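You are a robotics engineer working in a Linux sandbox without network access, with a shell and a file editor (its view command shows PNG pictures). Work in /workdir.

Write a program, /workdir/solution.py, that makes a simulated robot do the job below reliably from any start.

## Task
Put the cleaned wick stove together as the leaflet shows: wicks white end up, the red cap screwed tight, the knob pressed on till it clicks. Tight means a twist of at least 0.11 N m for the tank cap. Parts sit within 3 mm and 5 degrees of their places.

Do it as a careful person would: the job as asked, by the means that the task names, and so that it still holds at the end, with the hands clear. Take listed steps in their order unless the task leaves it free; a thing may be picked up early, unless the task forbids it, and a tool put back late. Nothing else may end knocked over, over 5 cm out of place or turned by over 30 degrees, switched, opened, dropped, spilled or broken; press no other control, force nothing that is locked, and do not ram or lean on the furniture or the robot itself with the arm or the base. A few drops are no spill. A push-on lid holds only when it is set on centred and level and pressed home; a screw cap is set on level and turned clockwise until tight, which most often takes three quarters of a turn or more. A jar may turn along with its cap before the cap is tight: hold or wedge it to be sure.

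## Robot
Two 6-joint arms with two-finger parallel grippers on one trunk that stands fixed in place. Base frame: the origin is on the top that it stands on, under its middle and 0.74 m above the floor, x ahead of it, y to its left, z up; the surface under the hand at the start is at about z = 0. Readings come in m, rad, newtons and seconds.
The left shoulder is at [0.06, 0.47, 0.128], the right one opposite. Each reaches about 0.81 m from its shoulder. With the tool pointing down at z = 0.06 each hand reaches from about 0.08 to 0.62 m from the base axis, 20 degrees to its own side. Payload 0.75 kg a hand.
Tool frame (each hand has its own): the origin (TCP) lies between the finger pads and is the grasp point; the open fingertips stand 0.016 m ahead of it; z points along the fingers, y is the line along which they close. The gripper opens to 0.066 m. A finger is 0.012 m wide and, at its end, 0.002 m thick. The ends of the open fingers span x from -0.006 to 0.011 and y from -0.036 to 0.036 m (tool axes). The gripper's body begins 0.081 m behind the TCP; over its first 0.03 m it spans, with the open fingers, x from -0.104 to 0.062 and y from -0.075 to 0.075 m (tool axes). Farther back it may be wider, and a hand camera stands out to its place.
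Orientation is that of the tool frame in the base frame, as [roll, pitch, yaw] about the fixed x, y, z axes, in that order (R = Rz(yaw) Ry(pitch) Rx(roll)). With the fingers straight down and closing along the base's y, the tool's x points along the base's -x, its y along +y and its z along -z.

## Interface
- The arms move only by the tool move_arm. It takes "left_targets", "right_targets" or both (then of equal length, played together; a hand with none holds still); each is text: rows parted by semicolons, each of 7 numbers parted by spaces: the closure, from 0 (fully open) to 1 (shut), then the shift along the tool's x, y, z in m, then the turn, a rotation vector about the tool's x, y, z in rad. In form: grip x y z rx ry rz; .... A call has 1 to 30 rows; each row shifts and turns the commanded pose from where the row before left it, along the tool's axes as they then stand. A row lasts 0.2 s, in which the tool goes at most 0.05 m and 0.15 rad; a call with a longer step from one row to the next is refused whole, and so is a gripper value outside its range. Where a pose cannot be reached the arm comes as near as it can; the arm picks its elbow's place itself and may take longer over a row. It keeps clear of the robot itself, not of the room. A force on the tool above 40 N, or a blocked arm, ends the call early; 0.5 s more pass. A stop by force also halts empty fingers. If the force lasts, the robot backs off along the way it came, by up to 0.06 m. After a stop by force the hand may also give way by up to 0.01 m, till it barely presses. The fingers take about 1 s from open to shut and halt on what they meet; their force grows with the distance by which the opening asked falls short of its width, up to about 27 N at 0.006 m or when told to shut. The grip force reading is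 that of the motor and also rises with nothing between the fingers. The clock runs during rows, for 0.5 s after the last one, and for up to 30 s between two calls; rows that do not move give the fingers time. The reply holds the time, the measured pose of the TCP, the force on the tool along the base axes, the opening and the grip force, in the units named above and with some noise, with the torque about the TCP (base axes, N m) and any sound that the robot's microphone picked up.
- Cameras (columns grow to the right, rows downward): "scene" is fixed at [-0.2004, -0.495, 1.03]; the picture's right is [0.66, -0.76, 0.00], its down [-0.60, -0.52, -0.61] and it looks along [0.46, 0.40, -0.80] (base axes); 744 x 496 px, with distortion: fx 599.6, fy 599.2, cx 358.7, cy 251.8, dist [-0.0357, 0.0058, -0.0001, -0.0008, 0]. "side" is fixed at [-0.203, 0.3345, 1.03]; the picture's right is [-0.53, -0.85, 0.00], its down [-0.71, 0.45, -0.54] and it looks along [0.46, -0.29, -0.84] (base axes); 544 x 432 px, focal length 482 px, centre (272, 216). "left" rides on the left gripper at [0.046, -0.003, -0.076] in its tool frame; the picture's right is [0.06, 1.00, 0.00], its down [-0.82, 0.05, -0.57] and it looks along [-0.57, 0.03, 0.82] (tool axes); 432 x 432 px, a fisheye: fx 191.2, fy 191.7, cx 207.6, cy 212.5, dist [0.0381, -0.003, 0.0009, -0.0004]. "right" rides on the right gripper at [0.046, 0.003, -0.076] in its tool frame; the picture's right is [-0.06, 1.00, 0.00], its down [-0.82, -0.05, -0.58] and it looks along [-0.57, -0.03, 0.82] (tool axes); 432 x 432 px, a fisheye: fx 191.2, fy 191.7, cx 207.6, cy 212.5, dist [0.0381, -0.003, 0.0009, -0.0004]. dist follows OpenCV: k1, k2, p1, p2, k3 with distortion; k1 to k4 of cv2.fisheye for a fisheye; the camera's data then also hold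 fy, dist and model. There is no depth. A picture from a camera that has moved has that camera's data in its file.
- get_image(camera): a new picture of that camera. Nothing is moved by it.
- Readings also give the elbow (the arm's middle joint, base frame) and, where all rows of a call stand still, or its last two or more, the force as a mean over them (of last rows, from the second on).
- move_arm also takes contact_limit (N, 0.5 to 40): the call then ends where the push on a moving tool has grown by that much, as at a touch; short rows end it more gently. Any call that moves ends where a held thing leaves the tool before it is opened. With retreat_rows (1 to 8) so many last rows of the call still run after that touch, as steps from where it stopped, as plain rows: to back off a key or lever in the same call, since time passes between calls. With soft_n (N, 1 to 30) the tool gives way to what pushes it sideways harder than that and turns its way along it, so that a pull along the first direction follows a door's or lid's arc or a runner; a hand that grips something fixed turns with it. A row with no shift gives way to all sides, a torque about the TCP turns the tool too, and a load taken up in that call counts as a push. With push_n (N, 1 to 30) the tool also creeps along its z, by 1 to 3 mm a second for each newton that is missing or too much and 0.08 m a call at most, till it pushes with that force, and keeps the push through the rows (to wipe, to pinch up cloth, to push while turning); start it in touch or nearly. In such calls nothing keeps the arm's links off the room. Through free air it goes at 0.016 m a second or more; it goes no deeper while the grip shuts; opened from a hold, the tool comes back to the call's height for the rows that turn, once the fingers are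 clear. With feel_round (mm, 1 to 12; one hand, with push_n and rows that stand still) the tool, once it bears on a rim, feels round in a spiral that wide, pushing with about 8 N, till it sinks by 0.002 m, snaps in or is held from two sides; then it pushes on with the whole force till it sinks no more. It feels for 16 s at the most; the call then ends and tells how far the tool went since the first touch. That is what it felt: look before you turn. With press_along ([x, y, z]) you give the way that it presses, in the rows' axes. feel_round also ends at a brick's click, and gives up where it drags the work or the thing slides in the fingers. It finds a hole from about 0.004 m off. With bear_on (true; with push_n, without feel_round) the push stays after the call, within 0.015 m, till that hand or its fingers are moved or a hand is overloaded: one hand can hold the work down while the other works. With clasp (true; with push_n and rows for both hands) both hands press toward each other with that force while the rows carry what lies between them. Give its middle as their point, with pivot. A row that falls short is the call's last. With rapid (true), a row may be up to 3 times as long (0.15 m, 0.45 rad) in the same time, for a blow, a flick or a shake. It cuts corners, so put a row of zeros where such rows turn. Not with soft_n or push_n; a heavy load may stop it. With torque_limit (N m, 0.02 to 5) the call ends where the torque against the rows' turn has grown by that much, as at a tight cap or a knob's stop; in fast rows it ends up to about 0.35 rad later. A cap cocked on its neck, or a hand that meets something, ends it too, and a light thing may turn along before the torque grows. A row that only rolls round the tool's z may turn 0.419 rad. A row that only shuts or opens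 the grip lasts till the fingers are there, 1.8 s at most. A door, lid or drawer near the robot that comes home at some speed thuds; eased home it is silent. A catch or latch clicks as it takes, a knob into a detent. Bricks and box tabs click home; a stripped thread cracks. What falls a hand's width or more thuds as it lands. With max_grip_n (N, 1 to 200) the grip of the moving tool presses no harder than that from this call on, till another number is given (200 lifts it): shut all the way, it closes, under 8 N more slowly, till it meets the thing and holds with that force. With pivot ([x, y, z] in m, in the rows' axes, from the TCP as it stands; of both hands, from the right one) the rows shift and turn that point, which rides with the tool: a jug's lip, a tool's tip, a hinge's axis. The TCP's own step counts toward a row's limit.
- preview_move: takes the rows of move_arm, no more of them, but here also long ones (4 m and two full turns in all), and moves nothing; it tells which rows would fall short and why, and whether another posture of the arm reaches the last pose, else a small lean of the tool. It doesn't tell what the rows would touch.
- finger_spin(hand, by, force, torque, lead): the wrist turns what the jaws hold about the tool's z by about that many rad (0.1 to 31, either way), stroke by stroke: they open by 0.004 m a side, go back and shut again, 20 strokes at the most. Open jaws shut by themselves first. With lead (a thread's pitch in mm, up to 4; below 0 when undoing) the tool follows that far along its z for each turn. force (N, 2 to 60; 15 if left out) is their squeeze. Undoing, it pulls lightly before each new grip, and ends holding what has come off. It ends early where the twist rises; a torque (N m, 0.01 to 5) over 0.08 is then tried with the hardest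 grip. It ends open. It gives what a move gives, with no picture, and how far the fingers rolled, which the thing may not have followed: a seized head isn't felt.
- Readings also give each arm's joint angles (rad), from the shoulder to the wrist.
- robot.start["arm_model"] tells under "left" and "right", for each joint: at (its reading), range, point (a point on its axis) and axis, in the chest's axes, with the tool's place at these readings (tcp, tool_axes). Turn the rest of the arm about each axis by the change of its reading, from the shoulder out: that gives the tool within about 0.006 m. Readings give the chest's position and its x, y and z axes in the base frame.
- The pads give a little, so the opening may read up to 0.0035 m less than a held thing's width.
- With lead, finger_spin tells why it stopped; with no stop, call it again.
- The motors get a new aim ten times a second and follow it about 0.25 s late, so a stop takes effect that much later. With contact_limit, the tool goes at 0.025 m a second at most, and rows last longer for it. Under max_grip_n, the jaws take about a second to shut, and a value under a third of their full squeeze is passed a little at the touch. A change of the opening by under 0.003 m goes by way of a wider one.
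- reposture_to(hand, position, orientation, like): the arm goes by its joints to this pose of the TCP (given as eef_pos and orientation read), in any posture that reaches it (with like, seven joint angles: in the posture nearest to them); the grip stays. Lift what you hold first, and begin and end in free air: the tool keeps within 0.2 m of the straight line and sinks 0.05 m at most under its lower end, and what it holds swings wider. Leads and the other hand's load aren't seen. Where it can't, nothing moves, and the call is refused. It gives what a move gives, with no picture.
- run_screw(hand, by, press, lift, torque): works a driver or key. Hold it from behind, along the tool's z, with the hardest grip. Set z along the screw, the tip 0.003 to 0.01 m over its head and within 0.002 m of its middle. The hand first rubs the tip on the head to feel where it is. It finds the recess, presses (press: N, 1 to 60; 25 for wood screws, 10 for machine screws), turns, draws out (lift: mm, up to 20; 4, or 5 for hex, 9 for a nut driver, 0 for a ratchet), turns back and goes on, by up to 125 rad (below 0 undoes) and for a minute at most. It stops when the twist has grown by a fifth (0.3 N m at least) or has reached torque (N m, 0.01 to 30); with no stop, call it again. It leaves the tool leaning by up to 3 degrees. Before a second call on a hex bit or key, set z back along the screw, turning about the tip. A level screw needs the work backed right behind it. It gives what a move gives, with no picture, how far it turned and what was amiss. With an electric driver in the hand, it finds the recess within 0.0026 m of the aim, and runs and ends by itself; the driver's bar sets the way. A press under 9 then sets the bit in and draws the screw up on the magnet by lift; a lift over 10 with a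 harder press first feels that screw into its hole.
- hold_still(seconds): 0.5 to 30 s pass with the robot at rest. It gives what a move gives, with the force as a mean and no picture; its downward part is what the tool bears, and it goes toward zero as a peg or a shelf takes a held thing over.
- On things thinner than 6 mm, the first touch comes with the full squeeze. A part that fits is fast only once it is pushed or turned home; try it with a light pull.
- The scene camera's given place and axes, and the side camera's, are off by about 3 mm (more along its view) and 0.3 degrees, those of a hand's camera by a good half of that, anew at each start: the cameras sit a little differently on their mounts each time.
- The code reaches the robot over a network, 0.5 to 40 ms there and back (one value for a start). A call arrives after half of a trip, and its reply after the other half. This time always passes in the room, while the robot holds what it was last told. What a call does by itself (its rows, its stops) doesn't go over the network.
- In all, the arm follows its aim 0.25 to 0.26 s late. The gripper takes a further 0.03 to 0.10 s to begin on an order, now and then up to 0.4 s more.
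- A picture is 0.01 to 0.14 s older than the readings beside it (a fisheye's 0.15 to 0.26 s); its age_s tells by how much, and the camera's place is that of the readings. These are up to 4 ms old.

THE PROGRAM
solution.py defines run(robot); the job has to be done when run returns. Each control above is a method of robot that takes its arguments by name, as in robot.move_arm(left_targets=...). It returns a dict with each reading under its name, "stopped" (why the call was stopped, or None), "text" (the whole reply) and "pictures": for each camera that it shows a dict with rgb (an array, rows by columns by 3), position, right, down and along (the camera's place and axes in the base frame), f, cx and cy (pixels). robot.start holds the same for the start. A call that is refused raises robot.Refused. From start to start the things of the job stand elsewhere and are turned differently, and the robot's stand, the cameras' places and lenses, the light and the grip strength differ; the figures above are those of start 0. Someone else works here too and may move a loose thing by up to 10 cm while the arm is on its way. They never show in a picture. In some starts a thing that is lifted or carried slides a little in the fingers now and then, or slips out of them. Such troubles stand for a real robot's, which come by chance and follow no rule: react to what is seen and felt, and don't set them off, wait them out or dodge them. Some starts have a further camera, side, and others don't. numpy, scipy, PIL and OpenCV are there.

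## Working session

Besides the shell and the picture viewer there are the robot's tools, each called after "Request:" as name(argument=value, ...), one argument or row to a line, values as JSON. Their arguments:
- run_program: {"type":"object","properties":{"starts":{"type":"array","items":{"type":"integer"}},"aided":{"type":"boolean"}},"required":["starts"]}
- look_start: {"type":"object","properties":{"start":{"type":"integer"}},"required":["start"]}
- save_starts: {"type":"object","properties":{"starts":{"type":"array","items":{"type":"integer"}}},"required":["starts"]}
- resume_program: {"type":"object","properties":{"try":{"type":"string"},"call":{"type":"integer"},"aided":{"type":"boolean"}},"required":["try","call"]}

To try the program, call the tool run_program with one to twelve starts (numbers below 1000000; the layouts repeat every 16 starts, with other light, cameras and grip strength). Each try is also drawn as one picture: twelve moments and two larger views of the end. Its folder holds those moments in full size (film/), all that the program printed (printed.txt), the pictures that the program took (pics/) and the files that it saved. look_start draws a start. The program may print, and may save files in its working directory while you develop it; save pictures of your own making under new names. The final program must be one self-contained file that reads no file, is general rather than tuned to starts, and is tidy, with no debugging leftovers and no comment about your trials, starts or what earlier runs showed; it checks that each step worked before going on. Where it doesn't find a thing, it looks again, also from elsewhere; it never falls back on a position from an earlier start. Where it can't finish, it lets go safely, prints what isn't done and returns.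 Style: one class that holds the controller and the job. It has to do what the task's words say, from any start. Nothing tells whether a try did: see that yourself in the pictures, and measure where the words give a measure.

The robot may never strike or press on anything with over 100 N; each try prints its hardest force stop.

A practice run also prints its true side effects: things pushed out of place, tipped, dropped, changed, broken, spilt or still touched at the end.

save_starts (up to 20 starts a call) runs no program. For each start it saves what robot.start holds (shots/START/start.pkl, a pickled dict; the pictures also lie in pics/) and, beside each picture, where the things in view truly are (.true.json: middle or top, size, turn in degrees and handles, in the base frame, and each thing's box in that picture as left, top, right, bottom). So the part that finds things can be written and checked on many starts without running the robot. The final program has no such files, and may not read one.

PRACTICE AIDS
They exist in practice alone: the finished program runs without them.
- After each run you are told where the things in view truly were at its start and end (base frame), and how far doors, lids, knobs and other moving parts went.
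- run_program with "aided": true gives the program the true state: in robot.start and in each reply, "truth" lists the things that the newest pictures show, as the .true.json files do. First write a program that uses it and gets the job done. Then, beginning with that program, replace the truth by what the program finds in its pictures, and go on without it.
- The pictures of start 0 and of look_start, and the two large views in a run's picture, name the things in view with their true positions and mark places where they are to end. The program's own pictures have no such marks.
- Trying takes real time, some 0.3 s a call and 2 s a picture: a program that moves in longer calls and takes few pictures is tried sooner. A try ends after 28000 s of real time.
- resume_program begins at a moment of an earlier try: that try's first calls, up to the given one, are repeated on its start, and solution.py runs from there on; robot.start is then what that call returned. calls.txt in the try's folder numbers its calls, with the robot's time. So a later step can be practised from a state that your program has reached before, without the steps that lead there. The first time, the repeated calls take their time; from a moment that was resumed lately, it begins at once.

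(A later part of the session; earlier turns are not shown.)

View /workdir/v/a.png

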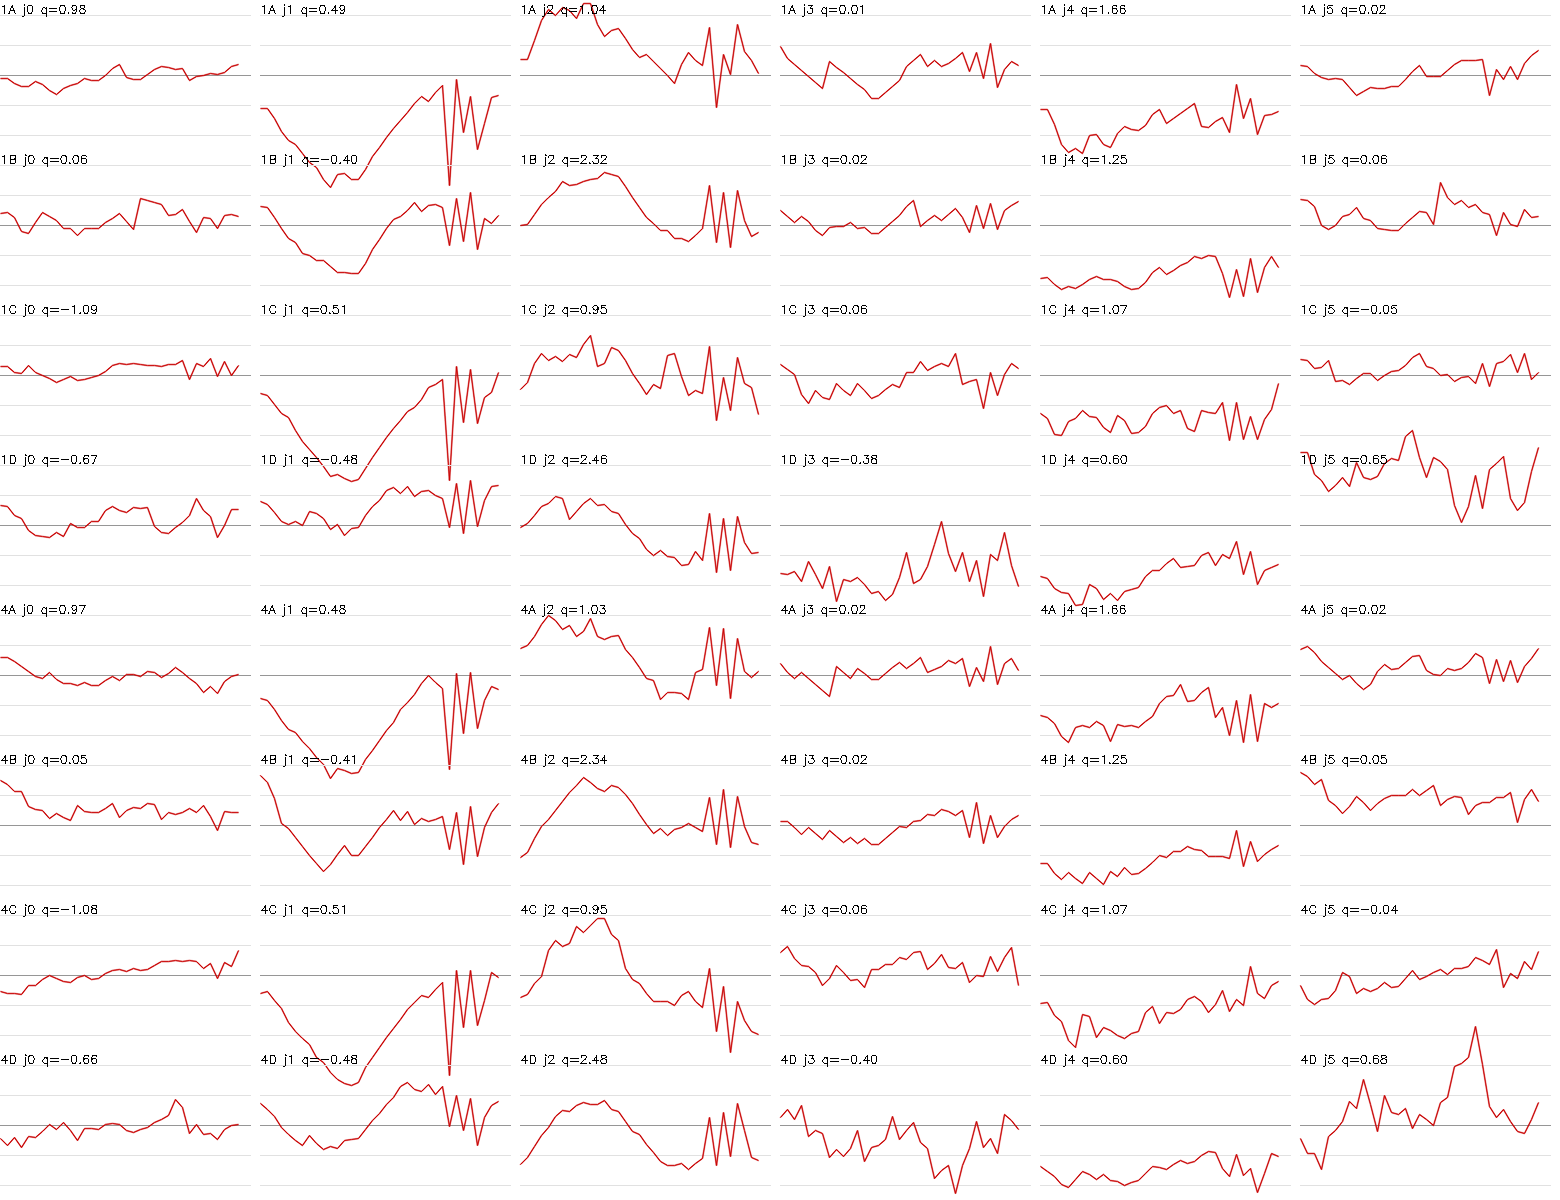

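```bash
cd /workdir && ls -la . src dev runs && cat src/a_geom.py src/c_vision.py
```

```text
.:
total 48
drwxr-xr-x  9 agent agent 4096 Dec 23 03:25 .
drwxr-xr-x 22 root  root  4096 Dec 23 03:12 ..
drwxr-xr-x  2 agent agent 4096 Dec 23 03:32 dev
drwxr-xr-x  2 agent agent 4096 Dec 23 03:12 pics
drwxr-xr-x 15 agent agent 4096 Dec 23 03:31 runs
drwxr-xr-x 18 agent agent 4096 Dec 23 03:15 shots
-rw-r--r--  1 agent agent 4592 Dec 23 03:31 solution.py
drwxr-xr-x  2 agent agent 4096 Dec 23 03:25 src
drwxr-xr-x  3 agent agent 4096 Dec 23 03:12 start0
drwxr-xr-x  2 agent agent 4096 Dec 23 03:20 v

dev:
total 540
drwxr-xr-x 2 agent agent   4096 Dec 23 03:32 .
drwxr-xr-x 9 agent agent   4096 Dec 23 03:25 ..
-rw-r--r-- 1 agent agent    619 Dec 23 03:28 arm1.py
-rw-r--r-- 1 agent agent   1903 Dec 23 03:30 arm2.py
-rw-r--r-- 1 agent agent   3516 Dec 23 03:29 ba.py
-rw-r--r-- 1 agent agent    520 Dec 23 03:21 ba0.npy
-rw-r--r-- 1 agent agent   2199 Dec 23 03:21 ba0.py
-rw-r--r-- 1 agent agent    486 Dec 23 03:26 ba1.py
-rw-r--r-- 1 agent agent   1574 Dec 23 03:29 ba2.py
-rw-r--r-- 1 agent agent   2483 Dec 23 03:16 cam.py
-rw-r--r-- 1 agent agent   3495 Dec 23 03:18 exp_base.py
-rw-r--r-- 1 agent agent   1592 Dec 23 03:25 fing0.py
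-rw-r--r-- 1 agent agent   1150 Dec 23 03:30 fr.py
-rw-r--r-- 1 agent agent    841 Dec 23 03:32 fr2.py
-rw-r--r-- 1 agent agent    923 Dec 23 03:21 lg.py
-rw-r--r-- 1 agent agent    854 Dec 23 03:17 mont.py
-rw-r--r-- 1 agent agent    371 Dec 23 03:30 t.py
-rw-r--r-- 1 agent agent 476689 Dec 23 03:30 tankobs.pkl
-rw-r--r-- 1 agent agent   2281 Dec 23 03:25 vz.py

runs:
total 60
drwxr-xr-x 15 agent agent 4096 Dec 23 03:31 .
drwxr-xr-x  9 agent agent 4096 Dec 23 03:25 ..
drwxr-xr-x  3 agent agent 4096 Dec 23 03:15 002_start7
drwxr-xr-x  4 agent agent 4096 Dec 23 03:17 003_start0
drwxr-xr-x  4 agent agent 4096 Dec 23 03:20 004_start0
drwxr-xr-x  4 agent agent 4096 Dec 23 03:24 005_start0
drwxr-xr-x  4 agent agent 4096 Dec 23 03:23 005_start1
drwxr-xr-x  4 agent agent 4096 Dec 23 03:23 005_start2
drwxr-xr-x  4 agent agent 4096 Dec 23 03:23 005_start3
drwxr-xr-x  4 agent agent 4096 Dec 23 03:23 005_start4
drwxr-xr-x  4 agent agent 4096 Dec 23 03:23 005_start5
drwxr-xr-x  4 agent agent 4096 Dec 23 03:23 005_start6
drwxr-xr-x  4 agent agent 4096 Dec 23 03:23 005_start7
drwxr-xr-x  4 agent agent 4096 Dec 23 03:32 006_start1
drwxr-xr-x  4 agent agent 4096 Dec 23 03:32 006_start4

src:
total 24
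drwxr-xr-x 2 agent agent 4096 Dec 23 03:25 .
drwxr-xr-x 9 agent agent 4096 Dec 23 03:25 ..
-rw-r--r-- 1 agent agent 2572 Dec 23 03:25 a_geom.py
-rw-r--r-- 1 agent agent 9729 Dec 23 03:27 c_vision.py
"""Put the wick stove together as its leaflet shows, guided by the two hand cameras."""
from types import SimpleNamespace

import cv2
import numpy as np
from scipy import ndimage
from scipy.spatial.transform import Rotation

MM, DEG = 1e-3, np.pi / 180
UP = np.array([0.0, 0.0, 1.0])


# ---------------------------------------------------------------- poses

def pose(place=(0, 0, 0), turn=(0, 0, 0)):
    """A 4 x 4 pose from a place and a rotation vector or matrix."""
    result = np.eye(4)
    result[:3, 3] = place
    result[:3, :3] = turn if np.ndim(turn) == 2 else cv2.Rodrigues(np.array(turn, float))[0]
    return result


def spin(axis, angle):
    """The rotation matrix about the x (0), y (1) or z (2) axis."""
    result = np.eye(3)
    a, b = (axis + 1) % 3, (axis + 2) % 3
    result[a, a] = result[b, b] = np.cos(angle)
    result[b, a] = np.sin(angle)
    result[a, b] = -result[b, a]
    return result


def turn_of(matrix):
    return Rotation.from_matrix(matrix[:3, :3]).as_rotvec()


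def inverse(frame):
    return pose(-frame[:3, 3] @ frame[:3, :3], frame[:3, :3].T)


def carry(frame, points):
    """Points of a frame in its parent frame."""
    return np.asarray(points, float) @ frame[:3, :3].T + frame[:3, 3]


def nudged(frame, twist):
    """The pose shifted, and turned about its own origin, along the base axes."""
    return pose(frame[:3, 3] + twist[:3], pose(turn=twist[3:])[:3, :3] @ frame[:3, :3])


def twist_between(start, end):
    """The twist that nudges start onto end."""
    return np.r_[end[:3, 3] - start[:3, 3], turn_of(end[:3, :3] @ start[:3, :3].T)]


def raised(frame, height):
    return pose(UP * height) @ frame


def upright(x, y, z, yaw=0.0):
    return pose((x, y, z), spin(2, yaw))


def yaw_of(frame):
    return np.arctan2(frame[1, 0], frame[0, 0])


def lean_of(frame):
    return np.arccos(np.clip(frame[2, 2], -1, 1))


def polar(radius, angle):
    return radius * np.cos(angle), radius * np.sin(angle)


def wrapped(angle, period=2 * np.pi):
    return (angle + period / 2) % period - period / 2


def length(vector):
    return np.linalg.norm(vector, axis=-1)


def unit(vector):
    return vector / np.maximum(length(vector), 1e-12)[..., None]


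def lever(arm):
    """Maps a twist about one point to the same motion about the point `arm` away from it."""
    result = np.eye(6)
    result[:3, 3:] = np.cross(np.eye(3), arm).T
    return result


def spread(across, height, lean, yaw):
    """The covariance of a pose."""
    return np.diag(np.square([across, across, height, lean, lean, yaw]) + 1e-12)


# ---------------------------------------------------------------- pictures

def make_view(picture):
    """A picture with its lens and the camera's pose."""
    u, _, v = np.linalg.svd(np.array([picture[k] for k in ("right", "down", "along")], float).T)
    rgb = np.asarray(picture["rgb"], np.float32)
    view = SimpleNamespace(
        pose=pose(picture["position"], u @ v),
        focal=np.array([picture["f"], picture.get("fy", picture["f"])]),
        centre=np.array([picture["cx"], picture["cy"]]),
        dist=np.array(picture.get("dist", np.zeros(5)), float),
        fisheye=picture.get("model") == "fisheye",
        rgb=cv2.GaussianBlur(rgb, (0, 0), 0.55),
        clear=np.zeros(rgb.shape[:2], np.uint8))
    view.clear[3:-3, 3:-3] = 1
    middle = view.rgb[40:200, 80:-80]
    view.grain = np.percentile(length(middle[:, 1:] - middle[:, :-1]), 35)
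    if view.fisheye:
        rows, columns = np.indices(view.clear.shape)
        view.clear[np.hypot(columns - view.centre[0], rows - view.centre[1]) > 1.12 * view.focal[0]] = 0
    return view


def project(view, points):
    """The pixels of points in the base frame."""
    x, y, z = np.moveaxis(carry(inverse(view.pose), points), -1, 0)
    if view.fisheye:
        radius = np.maximum(np.hypot(x, y), 1e-9)
        angle = np.minimum(np.arctan2(radius, z), 1.7)
        scale = angle * np.polyval([*view.dist[3::-1], 1], angle ** 2) / radius
        flat = x * scale, y * scale
    else:
        k1, k2, p1, p2, k3 = view.dist
        x, y = np.clip([x / np.maximum(z, 1e-3), y / np.maximum(z, 1e-3)], -1.2, 1.2)
        r2 = x * x + y * y
        scale = np.polyval([k3, k2, k1, 1], r2)
        flat = (x * scale + 2 * p1 * x * y + p2 * (r2 + 2 * x * x),
                y * scale + 2 * p2 * x * y + p1 * (r2 + 2 * y * y))
    return np.stack(flat, -1) * view.focal + view.centre


def sample(image, pixels, mode=cv2.INTER_LINEAR):
    """The image's values at an array of pixels."""
    grid = np.asarray(pixels, np.float32)
    if grid.size == 0:
        return np.zeros(grid.shape[:-1] + image.shape[2:], image.dtype)
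    values = cv2.remap(image, grid.reshape(-1, grid.shape[-2], 2), None, mode)
    return values.reshape(grid.shape[:-1] + image.shape[2:])


def in_sight(view, pixels):
    return sample(view.clear, pixels, cv2.INTER_NEAREST) > 0


def outline(shape, eye, focal):
    """Points on a shape's edges as seen from `eye`, a few pixels apart, with their tangents."""
    lines = list(shape.lines)
    for x, y, foot, top, radius, _ in shape.walls:
        towards = eye[:2] - (x, y)
        if length(towards) > 1.05 * radius and top - foot > 5 * MM:
            for side in (-1, 1):
                dx, dy = polar(radius, np.arctan2(towards[1], towards[0]) + side * np.arccos(radius / length(towards)))
                lines.append(np.array([(x + dx, y + dy, foot), (x + dx, y + dy, top)]))
    points, tangents = [], []
    for x, y, z, radius, fillet in shape.rings:
        count = int(np.clip(2 * np.pi * radius * focal / length(eye - (x, y, z)) / 2.5, 8, 140))
        outward = np.c_[(*polar(1, np.arange(count) * 2 * np.pi / count), np.zeros(count))]
        ring, tangent = (x, y, z) + radius * outward, outward[:, [1, 0, 2]] * (-1, 1, 1)
        if fillet:
            # A rounded rim shows only where the line of sight grazes it.
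            normal = unit(np.cross(tangent, ring - eye))
            normal *= np.sign(normal[:, 2:] * fillet)
            grazed = (normal * outward).sum(1) > 0
            ring, tangent = (ring + abs(fillet) * (normal - outward) - fillet * UP)[grazed], tangent[grazed]
        points.append(ring)
        tangents.append(tangent)
    for start, end in lines:
        count = int(np.clip(focal * length(unit(start - eye) - unit(end - eye)) / 2.5, 1, 40))
        points.append(start + np.outer((np.arange(count) + 0.5) / count, end - start))
        tangents.append(np.tile(unit(end - start), (count, 1)))
    return np.vstack(points), np.vstack(tangents)


def hidden(points, eye, shape, frame, margin):
    """Which points lie behind the shape's round bodies, each grown by `margin`."""
    back = inverse(frame)
    start = carry(back, points)[:, None]
    way = carry(back, eye) - start
    x, y, foot, top, radius, bore = shape.bodies.T
    dx, dy, rise = start[..., 0] - x, start[..., 1] - y, way[..., 2] + 1e-9
    ends = np.array([foot - margin - start[..., 2], top + margin - start[..., 2]]) / rise
    speed = way[..., 0] ** 2 + way[..., 1] ** 2 + 1e-12
    nearest = -(dx * way[..., 0] + dy * way[..., 1]) / speed
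    miss = dx * dx + dy * dy - nearest ** 2 * speed
    outer = np.sqrt(np.maximum((radius + margin) ** 2 - miss, 0) / speed)
    inner = np.sqrt(np.maximum(np.where(bore > 0, bore - margin, 0) ** 2 - miss, 0) / speed)
    enter = np.maximum(np.maximum(ends.min(0), nearest - outer), 0)
    leave = np.minimum(np.minimum(ends.max(0), nearest + outer), 1)
    return ((enter < leave) & ((enter < nearest - inner) | (leave > nearest + inner))).any(1)


def visible(view, points, shape, frame, others):
    eye = view.pose[:3, 3]
    seen = in_sight(view, project(view, points)) & ~hidden(points, eye, shape, frame, -0.15 * MM)
    for other, other_frame in others:
        seen &= ~hidden(points, eye, other, other_frame, 0.6 * MM)
    return seen


def edge_probes(view, shape, frame, others, reach):
    """Searches across the shape's expected outline for edges, `reach` pixels to either side."""
    points, tangents = outline(shape, carry(inverse(frame), view.pose[:3, 3]), view.focal[0])
    points, tangents = carry(frame, points), tangents @ frame[:3, :3].T
    seen = visible(view, points, shape, frame, others)
    if seen.sum() < 12:
        return None
    points, tangents = points[seen], tangents[seen]
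    pixels = project(view, points)
    flow = (project(view, points[:, None] + 1e-5 * np.eye(3)) - pixels[:, None]) / 1e-5
    along = unit(np.einsum("nk,nkp->np", tangents, flow))
    normal = along[:, ::-1] * (1, -1)
    shift = np.einsum("nkp,np->nk", flow, normal)
    steps = np.arange(-reach - 1, reach + 1.1, 0.5)
    grid = pixels[:, None] + steps[:, None] * normal[:, None]
    colours = sum(sample(view.rgb, grid + k * along[:, None], cv2.INTER_CUBIC) for k in (-1, 0, 1)) / 3
    slope = length(colours[:, 2:] - colours[:, :-2])
    before, here, after = slope[:, :-2], slope[:, 1:-1], slope[:, 2:]
    peak = (here > before) & (here >= after) & in_sight(view, grid[:, 2:-2])
    contrast = np.maximum(here - 1.5 - 1.5 * view.grain, 0)
    return SimpleNamespace(
        seen=seen, pixels=pixels, normal=normal,
        slopes=np.c_[shift, np.cross(points - frame[:3, 3], shift)],
        offsets=steps[2:-2] + peak * 0.25 * (after - before) / np.maximum(2 * here - before - after, 1e-6),
        strength=peak * contrast / (contrast + 4))


def best_twist(probes, covariance, reach):
    """The twist within the given spread that lays most of the outline on edges."""
    random = np.random.default_rng(0)
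    root = np.linalg.cholesky(covariance)
    slopes = (probes.slopes @ root).astype(np.float32)
    gains, axes = np.linalg.eigh(slopes.T @ slopes / len(slopes))
    gains = np.sqrt(np.maximum(gains, 1e-9))
    thin = slice(None, None, len(slopes) // 400 + 1)
    slopes, strength = slopes[thin], np.pad(probes.strength[thin], ((0, 0), (8, 8)))
    rows = np.arange(len(slopes))
    guesses = np.vstack([np.zeros(6), 1.2 * random.standard_normal((1500, 6))])
    for width, keep in ((1.6, 40), (1.1, 20), (0.8, 8), (0.6, 1)):
        bell = np.exp(-0.5 * (np.arange(-7, 8) / 2 / width) ** 2)
        field = np.max([weight * np.roll(strength, k - 7, 1) for k, weight in enumerate(bell)], 0)
        cells = np.clip(2 * (guesses @ slopes.T + reach) + 8.5, 0, field.shape[1] - 1).astype(int)
        score = field[rows, cells].mean(1) - 0.002 * (guesses ** 2).sum(1)
        best = guesses[np.argsort(-score)[:keep]]
        scatter = random.standard_normal((800, 6)) * np.minimum(0.4 * width / gains, 0.6) @ axes.T
        guesses = np.vstack([best, np.repeat(best, 800 // keep, 0) + scatter])
    return root @ best[0]


def fit_shape(view, shape, guess, covariance, others=()):
    """Fits a shape's outline to a picture. Gives its pose, what the picture alone tells of it
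    (information), the pose's covariance, and the share of the outline that lies on edges."""
    probes = edge_probes(view, shape, guess, others, 1)
    if probes is None:
        return None
    play = np.sqrt(np.einsum("ni,ij,nj->n", probes.slopes, covariance, probes.slopes))
    reach = int(np.clip(3 * np.percentile(play, 90) + 2, 4, 40))
    frame = nudged(guess, best_twist(edge_probes(view, shape, guess, others, reach), covariance, reach))
    prior = np.linalg.inv(covariance)
    for width in (1.2, 0.8, 0.7):
        probes = edge_probes(view, shape, frame, others, 4)
        if probes is None:
            return None
        rows, step, strayed = np.arange(len(probes.slopes)), np.zeros(6), twist_between(guess, frame)
        for _ in range(6):
            gaps = probes.offsets - (probes.slopes @ step)[:, None]
            pull = probes.strength * np.exp(-0.5 * (gaps / width) ** 2)
            chosen = pull.argmax(1)
            weight = pull[rows, chosen]
            weighted = probes.slopes.T * weight / (0.5 + weight.sum() / 100)
            information = weighted @ probes.slopes
            step = np.linalg.solve(information + prior, weighted @ probes.offsets[rows, chosen] - prior @ strayed)
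        frame = nudged(frame, step)
    return SimpleNamespace(pose=frame, information=information, covariance=np.linalg.inv(information + prior),
                           support=weight.mean(), count=len(weight), share=probes.seen.mean())
```

```bash
cd /workdir && cat dev/exp_base.py dev/cam.py dev/vz.py dev/ba.py dev/lg.py dev/mont.py
```

```text
import numpy as np, pickle, cv2
from scipy.spatial.transform import Rotation as Rot
DOWN=np.diag([-1.,1,-1])
def Rz(a): return Rot.from_rotvec([0,0,a]).as_matrix()
def Ry(a): return Rot.from_rotvec([0,a,0]).as_matrix()
def Rx(a): return Rot.from_rotvec([a,0,0]).as_matrix()
class X:
    def __init__(s,robot):
        s.r=robot; s.last=robot.start; s.log=[]; s.cmd={h:s.meas(h) for h in('left','right')}; s.g={'left':0,'right':0}
    def meas(s,h):
        return np.array(s.last[h+'_eef_pos']),Rot.from_euler('xyz',s.last[h+'_orientation']).as_matrix()
    def rec(s,tag,r,**k):
        s.log.append(dict(tag=tag,r=r,cmd={h:(p.copy(),R.copy()) for h,(p,R) in s.cmd.items()},**k))
    def go(s,h,p=None,R=None,g=None,step=.04,still=0,tag='go',**kw):
        p0,R0=s.cmd[h]; p=p0 if p is None else np.array(p,float); R=R0 if R is None else R
        if g is not None: s.g[h]=g
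        w=Rot.from_matrix(R0.T@R).as_rotvec()
        n=int(max(1,np.ceil(np.linalg.norm(p-p0)/step),np.ceil(np.linalg.norm(w)/.14)))
        rows=[]
        for i in range(n):
            Ri=R0@Rot.from_rotvec(w*i/n).as_matrix()
            rows.append([s.g[h],*(Ri.T@(p-p0)/n),*(w/n)])
        rows+=[[s.g[h],0,0,0,0,0,0]]*still
        for k in range(0,len(rows),30):
            s.last=s.r.move_arm(**{h+'_targets':';'.join(' '.join(f'{v:.6f}' for v in r) for r in rows[k:k+30])},**kw)
            if s.last['stopped']: break
        s.cmd[h]=(p,R); s.rec(tag,s.last,hand=h); s.show(h,tag); return s.last
    def show(s,h,tag=''):
        p,R=s.cmd[h]; m,M=s.meas(h)
        print(f"{tag} t={s.last['time']} {h} cmd",np.round(p,4),'err',np.round((m-p)*1e3,1),'rot',np.round(np.degrees(Rot.from_matrix(M@R.T).as_rotvec()),1),'F',s.last[h+'_wrist_force'],'T',s.last[h+'_wrist_torque'],'w',s.last[h+'_gripper_width'],s.last[h+'_gripper_force'],s.last['stopped'],list(s.last.get('pictures',{})))
    def pic(s,c,tag='pic'):
        r=s.r.get_image(camera=c); s.rec(tag,r,cam=c,last={k:v for k,v in s.last.items() if k!='pictures'}); return r
    def save(s):
        pickle.dump(s.log,open('log.pkl','wb'))
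SH={'left':np.array([.06,.47,.1281]),'right':np.array([.06,-.47,.1281])}
SG={'left':-1,'right':1}
UX,UZ,FA,TL=.05955,.3,.3,.1997
def q6(h,q7):
    q=np.array([q7[0],q7[1],q7[3],q7[4],q7[5],q7[6]],float); q[[0,3,5]]*=SG[h]; return q
def fk(h,q,full=False):
    p=SH[h].copy(); P=[];A=[]
    R=Rz(q[0]); P.append(p);A.append(R[:,2]); P.append(p);A.append(R[:,1])
    R=R@Ry(q[1]); p=p+R@[UX,0,UZ]; P.append(p);A.append(R[:,1])
    R=R@Ry(q[2]); p=p+R@[0,0,FA]; P.append(p);A.append(R[:,2])
    R=R@Rz(q[3]); P.append(p);A.append(R[:,1])
    R=R@Ry(q[4]); P.append(p);A.append(R[:,2])
    R=R@Rz(q[5]); p=p+R@[0,0,TL]
    if full:
        P=np.array(P);A=np.array(A)
        return p,R,np.vstack([np.cross(A,p-P).T,A.T]),P,A
    return p,R
LIM=np.array([[-3.05,3.05],[-1.815,1.2217],[.25,3.1],[-3.05,3.05],[-1.83,2.199],[-3.05,3.05]])
def ik(h,p,R):
    w=np.array(p)-TL*R[:,2]-SH[h]; q0=np.arctan2(w[1],w[0]); r=np.hypot(w[0],w[1]); d=np.linalg.norm(w)
    U=np.hypot(UX,UZ); a=np.arctan2(UX,UZ); c=(d*d-U*U-FA*FA)/(2*U*FA)
    if abs(c)>1: return None
    b=np.arccos(c); q1=np.arctan2(r,w[2])-np.arctan2(FA*np.sin(b),U+FA*np.cos(b))-a; q2=b+a
    M=(Rz(q0)@Ry(q1+q2)).T@R
    q3=np.arctan2(M[1,2],M[0,2]); q4=np.arccos(np.clip(M[2,2],-1,1)); q5=np.arctan2(M[2,1],-M[2,0])
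    return np.array([q0,q1,q2,q3,q4,q5])
def ok(h,p,R):
    q=ik(h,p,R); return q is not None and (q>LIM[:,0]).all() and (q<LIM[:,1]).all()
import numpy as np, cv2, pickle, json
class Cam:
    def __init__(s,p):
        s.p=np.array(p['position'],float)
        R=np.array([p['right'],p['down'],p['along']],float).T
        u,_,v=np.linalg.svd(R); s.R=u@v
        s.f=np.array([p['f'],p.get('fy',p['f'])]); s.c=np.array([p['cx'],p['cy']])
        s.d=np.array(p.get('dist',[0]*5),float); s.fish=p.get('model')=='fisheye'
        s.rgb=p.get('rgb')
    def proj(s,P):
        q=(np.asarray(P,float)-s.p)@s.R
        if s.fish:
            r=np.hypot(q[...,0],q[...,1]); t=np.arctan2(r,q[...,2]); k=s.d; t2=t*t
            td=t*(1+t2*(k[0]+t2*(k[1]+t2*(k[2]+t2*k[3]))))
            return q[...,:2]*(td/np.maximum(r,1e-12))[...,None]*s.f+s.c
        x=q[...,0]/q[...,2]; y=q[...,1]/q[...,2]; r2=x*x+y*y; k1,k2,p1,p2,k3=s.d
        g=1+r2*(k1+r2*(k2+r2*k3))
        return np.stack([x*g+2*p1*x*y+p2*(r2+2*x*x), y*g+p1*(r2+2*y*y)+2*p2*x*y],-1)*s.f+s.c
    def ray(s,uv):
        uv=np.asarray(uv,float); m=(uv-s.c)/s.f
        if s.fish:
            td=np.linalg.norm(m,axis=-1); t=td.copy(); k=s.d
            for _ in range(12):
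                t2=t*t; t=td/(1+t2*(k[0]+t2*(k[1]+t2*(k[2]+t2*k[3]))))
            d=np.concatenate([m*(np.sin(t)/np.maximum(td,1e-12))[...,None],np.cos(t)[...,None]],-1)
        else:
            K=np.array([[s.f[0],0,s.c[0]],[0,s.f[1],s.c[1]],[0,0,1]])
            n=cv2.undistortPoints(uv.reshape(-1,1,2),K,s.d).reshape(uv.shape)
            d=np.concatenate([n,np.ones(uv.shape[:-1]+(1,))],-1); d/=np.linalg.norm(d,axis=-1,keepdims=True)
        return d@s.R.T
    def onz(s,uv,z):
        d=s.ray(uv); return s.p+d*((z-s.p[2])/d[...,2])[...,None]
def tri(obs):
    A=np.zeros((3,3)); b=np.zeros(3)
    for c,uv in obs:
        d=c.ray(uv); M=np.eye(3)-np.outer(d,d); A+=M; b+=M@c.p
    P=np.linalg.solve(A,b)
    return P,[np.round(c.proj(P)-uv,1).tolist() for c,uv in obs]
def start(i): return pickle.load(open(f'/workdir/shots/{i}/start.pkl','rb'))
def crop(rgb,box,k,grid=10):
    x0,y0,x1,y1=box
    im=cv2.resize(np.ascontiguousarray(rgb[y0:y1,x0:x1,::-1]),None,fx=k,fy=k,interpolation=cv2.INTER_CUBIC)
    if grid:
        for x in range((x0+grid-1)//grid*grid,x1,grid):
            X=int((x-x0+.5)*k); cv2.line(im,(X,0),(X,6),(0,255,255),1); cv2.putText(im,str(x),(X-12,18),0,.35,(0,255,255))
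        for y in range((y0+grid-1)//grid*grid,y1,grid):
            Y=int((y-y0+.5)*k); cv2.line(im,(0,Y),(6,Y),(0,255,255),1); cv2.putText(im,str(y),(8,Y+4),0,.35,(0,255,255))
    return im
import sys,glob,os,pickle; sys.path.insert(0,'/workdir/dev')
for f in sorted(glob.glob('/workdir/src/*.py')): exec(compile(open(f).read(),f,'exec'))
np.set_printoptions(suppress=True,linewidth=200,precision=2)
import exp_base
def oldpics(run):
    d=glob.glob(f'/workdir/runs/{run}')[0]
    L=pickle.load(open(d+'/log.pkl','rb'))
    names=[os.path.basename(f)[:3] for f in sorted(glob.glob(d+'/pics/*.png')) if not os.path.basename(f).startswith('000')]
    out={}
    for n,e in zip(names,[e for e in L if 'cam' in e]):
        p=e['r']['pictures'][e['cam']]
        v=make_view(p); v.raw=p['rgb']; v.name=h=e['cam']; v.tag=e['tag']
        if h in('left','right'):
            l=e['last']; v.tool=pose(l[h+'_eef_pos'],Rotation.from_euler('xyz',l[h+'_orientation']).as_matrix()); v.q=exp_base.q6(h,l[h+'_joint angles']); v.w=l[h+'_gripper_width']; v.last=l
        out[n]=v
    return out
def draw(view,items,k=3,box=None,others=(),label='',size=None):
    pts=[]
    for i,(shape,frame) in enumerate(items):
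        pr=edge_probes(view,shape,frame,list(others)+items[:i]+items[i+1:],2)
        if pr is None: continue
        w=(pr.strength*np.exp(-.5*(pr.offsets/.7)**2)).max(1)
        pts+=list(zip(pr.pixels,w))
    H,W=view.clear.shape
    if box is None:
        a=np.array([p for p,w in pts]) if pts else np.array([[0,0],[W,H]]); c=(a.min(0)+a.max(0))/2; r=min(max((a.max(0)-a.min(0)).max()/2+10,30),min(H,W)//2-1)
        c=np.clip(c,r,[W-r,H-r]); box=[int(c[0]-r),int(c[1]-r)]; box+=[box[0]+int(2*r),box[1]+int(2*r)]
    if size: k=size/(box[2]-box[0])
    im=cv2.resize(np.ascontiguousarray(view.raw[box[1]:box[3],box[0]:box[2],::-1]),None,fx=k,fy=k,interpolation=cv2.INTER_CUBIC)
    im=(255*(im/255.)**.7).astype(np.uint8)
    for p,w in pts:
        q=((p-box[:2]+.5)*k-.5)*16
        cv2.circle(im,(int(q[0]),int(q[1])),12,(0,255,0) if w>.25 else (255,0,255),-1,cv2.LINE_AA,4)
    cv2.putText(im,label,(3,14),0,.5,(0,255,255))
    return im
def sheet(ims,cols,out='/workdir/v/a.png'):
    H=max(i.shape[0] for i in ims); W=max(i.shape[1] for i in ims)
    ims=[np.pad(i,((0,H-i.shape[0]),(0,W-i.shape[1]),(0,0))) for i in ims]
    while len(ims)%cols: ims.append(0*ims[0])
    cv2.imwrite(out,np.vstack([np.hstack(ims[i:i+cols]) for i in range(0,len(ims),cols)]))
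from vz import *
def Shape(walls=(),rings=(),lines=(),feet=(),notop=()):
    """mm in; walls rows x,y,foot,top,r,bore"""
    walls=np.array(walls,float).reshape(-1,6)*MM
    R=[(x,y,t,r) for i,(x,y,f,t,r,b) in enumerate(walls) if i not in notop]+[(x,y,t,b) for x,y,f,t,r,b in walls if b>0]+[tuple(walls[i][[0,1,2,4]]) for i in feet]+[tuple(np.array(r)*MM) for r in rings]
    B=walls.copy()
    for i in notop:
        if B[i,4]>.01: B[i,2:5]+=(.0015,-.0015,-.0015)
    return SimpleNamespace(walls=walls,bodies=B,rings=np.array([(*r,0)[:5] for r in R]),lines=np.array(lines,float).reshape(-1,2,3)*MM)
def rough_mask(v):
    if v.name not in('left','right'): return
    for s in(-1,1):
        p=np.array([[11.5,-.5,11],[0,-.5,11],[-25,5,-60],[-40,0,-85],[20,0,-85],[20,30,-85],[31,25,-52],[31,4,-51],[21,23,-38]])*MM+[0,v.w/2,0]
        p=carry(v.tool,p*[1,s,1]); q=project(v,(p[:,None,None]*np.linspace(0,1,6)[:,None]+p[None,:,None]*np.linspace(1,0,6)[:,None]).reshape(-1,3))
        h=cv2.convexHull(np.round(q).astype(np.int32)); cv2.fillConvexPoly(v.clear,h,0); cv2.polylines(v.clear,[h],True,0,9)
def adjust(build,par,obs,fixed=(),iters=6,sig=2.0,quiet=False):
    """obs: list of namespaces view,guess,cov,pose,others"""
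    names=[k for k in par if k not in fixed]; p0=dict(par)
    for it in range(iters):
        shape=build(**par); H=np.eye(len(names))/sig**2; g=np.array([p0[k]-par[k] for k in names])/sig**2
        width=max(.7,1.6-.25*it); ss=[]
        for o in obs:
            sh=build(**par,**getattr(o,'kw',{}))
            pr=edge_probes(o.view,sh,o.pose,getattr(o,'others',()),4)
            if pr is None: continue
            eye=carry(inverse(o.pose),o.view.pose[:3,3]); Jp=[]
            for k in names:
                pts,_=outline(build(**{**par,k:par[k]+1e-5},**getattr(o,'kw',{})),eye,o.view.focal[0])
                if len(pts)!=len(pr.seen): Jp.append(np.zeros(len(pr.pixels))); continue
                Jp.append(((project(o.view,carry(o.pose,pts[pr.seen]))-pr.pixels)*pr.normal).sum(1)/1e-5)
            Jp=np.array(Jp).T; pull=pr.strength*np.exp(-.5*(pr.offsets/width)**2); c=pull.argmax(1); n=np.arange(len(c)); w=pull[n,c]; r=pr.offsets[n,c]
            Pi=np.linalg.inv(o.cov); A=np.linalg.inv((pr.slopes.T*w)@pr.slopes+Pi); B=(pr.slopes.T*w)@Jp; a=(pr.slopes.T*w)@r-Pi@twist_between(o.guess,o.pose)
            H+=(Jp.T*w)@Jp-B.T@A@B; g+=(Jp.T*w)@r-B.T@A@a; o.tmp=(A,B,a); ss.append((w.mean(),np.sqrt((w*r*r).sum()/w.sum())))
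        d=np.linalg.solve(H,g)
        for o in obs:
            if hasattr(o,'tmp'): A,B,a=o.tmp; o.pose=nudged(o.pose,A@(a-B@d))
        for k,x in zip(names,d): par[k]+=x
    sd=np.sqrt(np.diag(np.linalg.inv(H)))
    print('support,rms',np.mean(ss,0)); print(' '.join(f'{k}={par[k]:.2f}({s:.2f})' for k,s in zip(names,sd)))
    return par
def tank(R,zb,z0,rt,zt,to,ti,zc,rc,rf,af,zf,fo,fi,rs,a_s,zs,zk,ko,so,rp,zh,po,pi,zp,ro):
    W=[(0,0,z0,zb,R,0),(0,0,zb,zc,rc,0),(*polar(rf,af*DEG),zb,zf,fo,fi),(*polar(rs,a_s*DEG),zb,zk,ko,0)]
    W+=[(*polar(rt,(22.5+45*k)*DEG),zb,zt,to,ti) for k in range(8)]
    W+=[(*polar(rs,a_s*DEG),zk,zs,so,0)]
    W+=[(*polar(rp,120*k*DEG),zb,zh,po,0) for k in range(3)]+[(*polar(rp,120*k*DEG),zh,zp,pi,0) for k in range(3)]
    return Shape(W,feet=[2,3,4,5,6,7,8,9,10,11],notop=[0,12,16,17,18],rings=[(0,0,zb,R,ro),(0,0,z0,R,-ro)])
TP=dict(R=125,zb=62,z0=12,rt=48,zt=120,to=8.3,ti=6.4,zc=108,rc=30,rf=104,af=201,zf=80,fo=13.5,fi=10.5,rs=104,a_s=159,zs=92,zk=80,ko=8,so=3,rp=113,zh=200,po=7.55,pi=3.8,zp=213,ro=4)
import sys,glob,os; sys.path.insert(0,'/workdir/dev')
from exp_base import *
from cam import *
np.set_printoptions(suppress=True,linewidth=200,precision=2)
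def pics(run):
    d=glob.glob(f'/workdir/runs/{run}*')[0]
    L=pickle.load(open(d+'/log.pkl','rb'))
    names=[os.path.basename(f)[:3] for f in sorted(glob.glob(d+'/pics/*.png')) if not os.path.basename(f).startswith('000')]
    E=[e for e in L if 'cam' in e]
    out={}
    for n,e in zip(names,E):
        c=Cam(e['r']['pictures'][e['cam']]); c.name=e['cam']; c.e=e; c.tag=e['tag']
        if e['cam'] in SH:
            h=e['cam']; c.tp=np.array(e['last'][h+'_eef_pos']); c.tR=Rot.from_euler('xyz',e['last'][h+'_orientation']).as_matrix(); c.q=q6(h,e['last'][h+'_joint angles']); c.w=e['last'][h+'_gripper_width']
        out[n]=c
    return out
import copy
def moved(c,d):
    k=copy.copy(c); k.p=c.p+d[:3]; k.R=Rot.from_rotvec(d[3:]).as_matrix()@c.R; return k
import sys,cv2,numpy as np,glob
# mont.py out dir scale cols rot names...
out,d,k,cols,rot=sys.argv[1:6]; k=float(k); cols=int(cols)
ims=[]
for n in sys.argv[6:]:
    box=None
    if ':' in n: n,b=n.split(':'); box=list(map(int,b.split(',')))
    f=sorted(glob.glob(f'{d}/pics/{n}*.png'))[0]
    im=cv2.imread(f)
    if box: im=im[box[1]:box[3],box[0]:box[2]]
    im=cv2.resize(im,None,fx=k,fy=k,interpolation=cv2.INTER_CUBIC)
    if 'r' in rot: im=im[::-1,::-1].copy()
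    if 'g' in rot: im=(255*(im/255.)**.6).astype(np.uint8)
    cv2.putText(im,n,(4,14),0,.5,(0,255,255)); ims.append(im)
H=max(i.shape[0] for i in ims); W=max(i.shape[1] for i in ims)
ims=[np.pad(i,((0,H-i.shape[0]),(0,W-i.shape[1]),(0,0))) for i in ims]
while len(ims)%cols: ims.append(0*ims[0])
cv2.imwrite(out,np.vstack([np.hstack(ims[i:i+cols]) for i in range(0,len(ims),cols)]))
```

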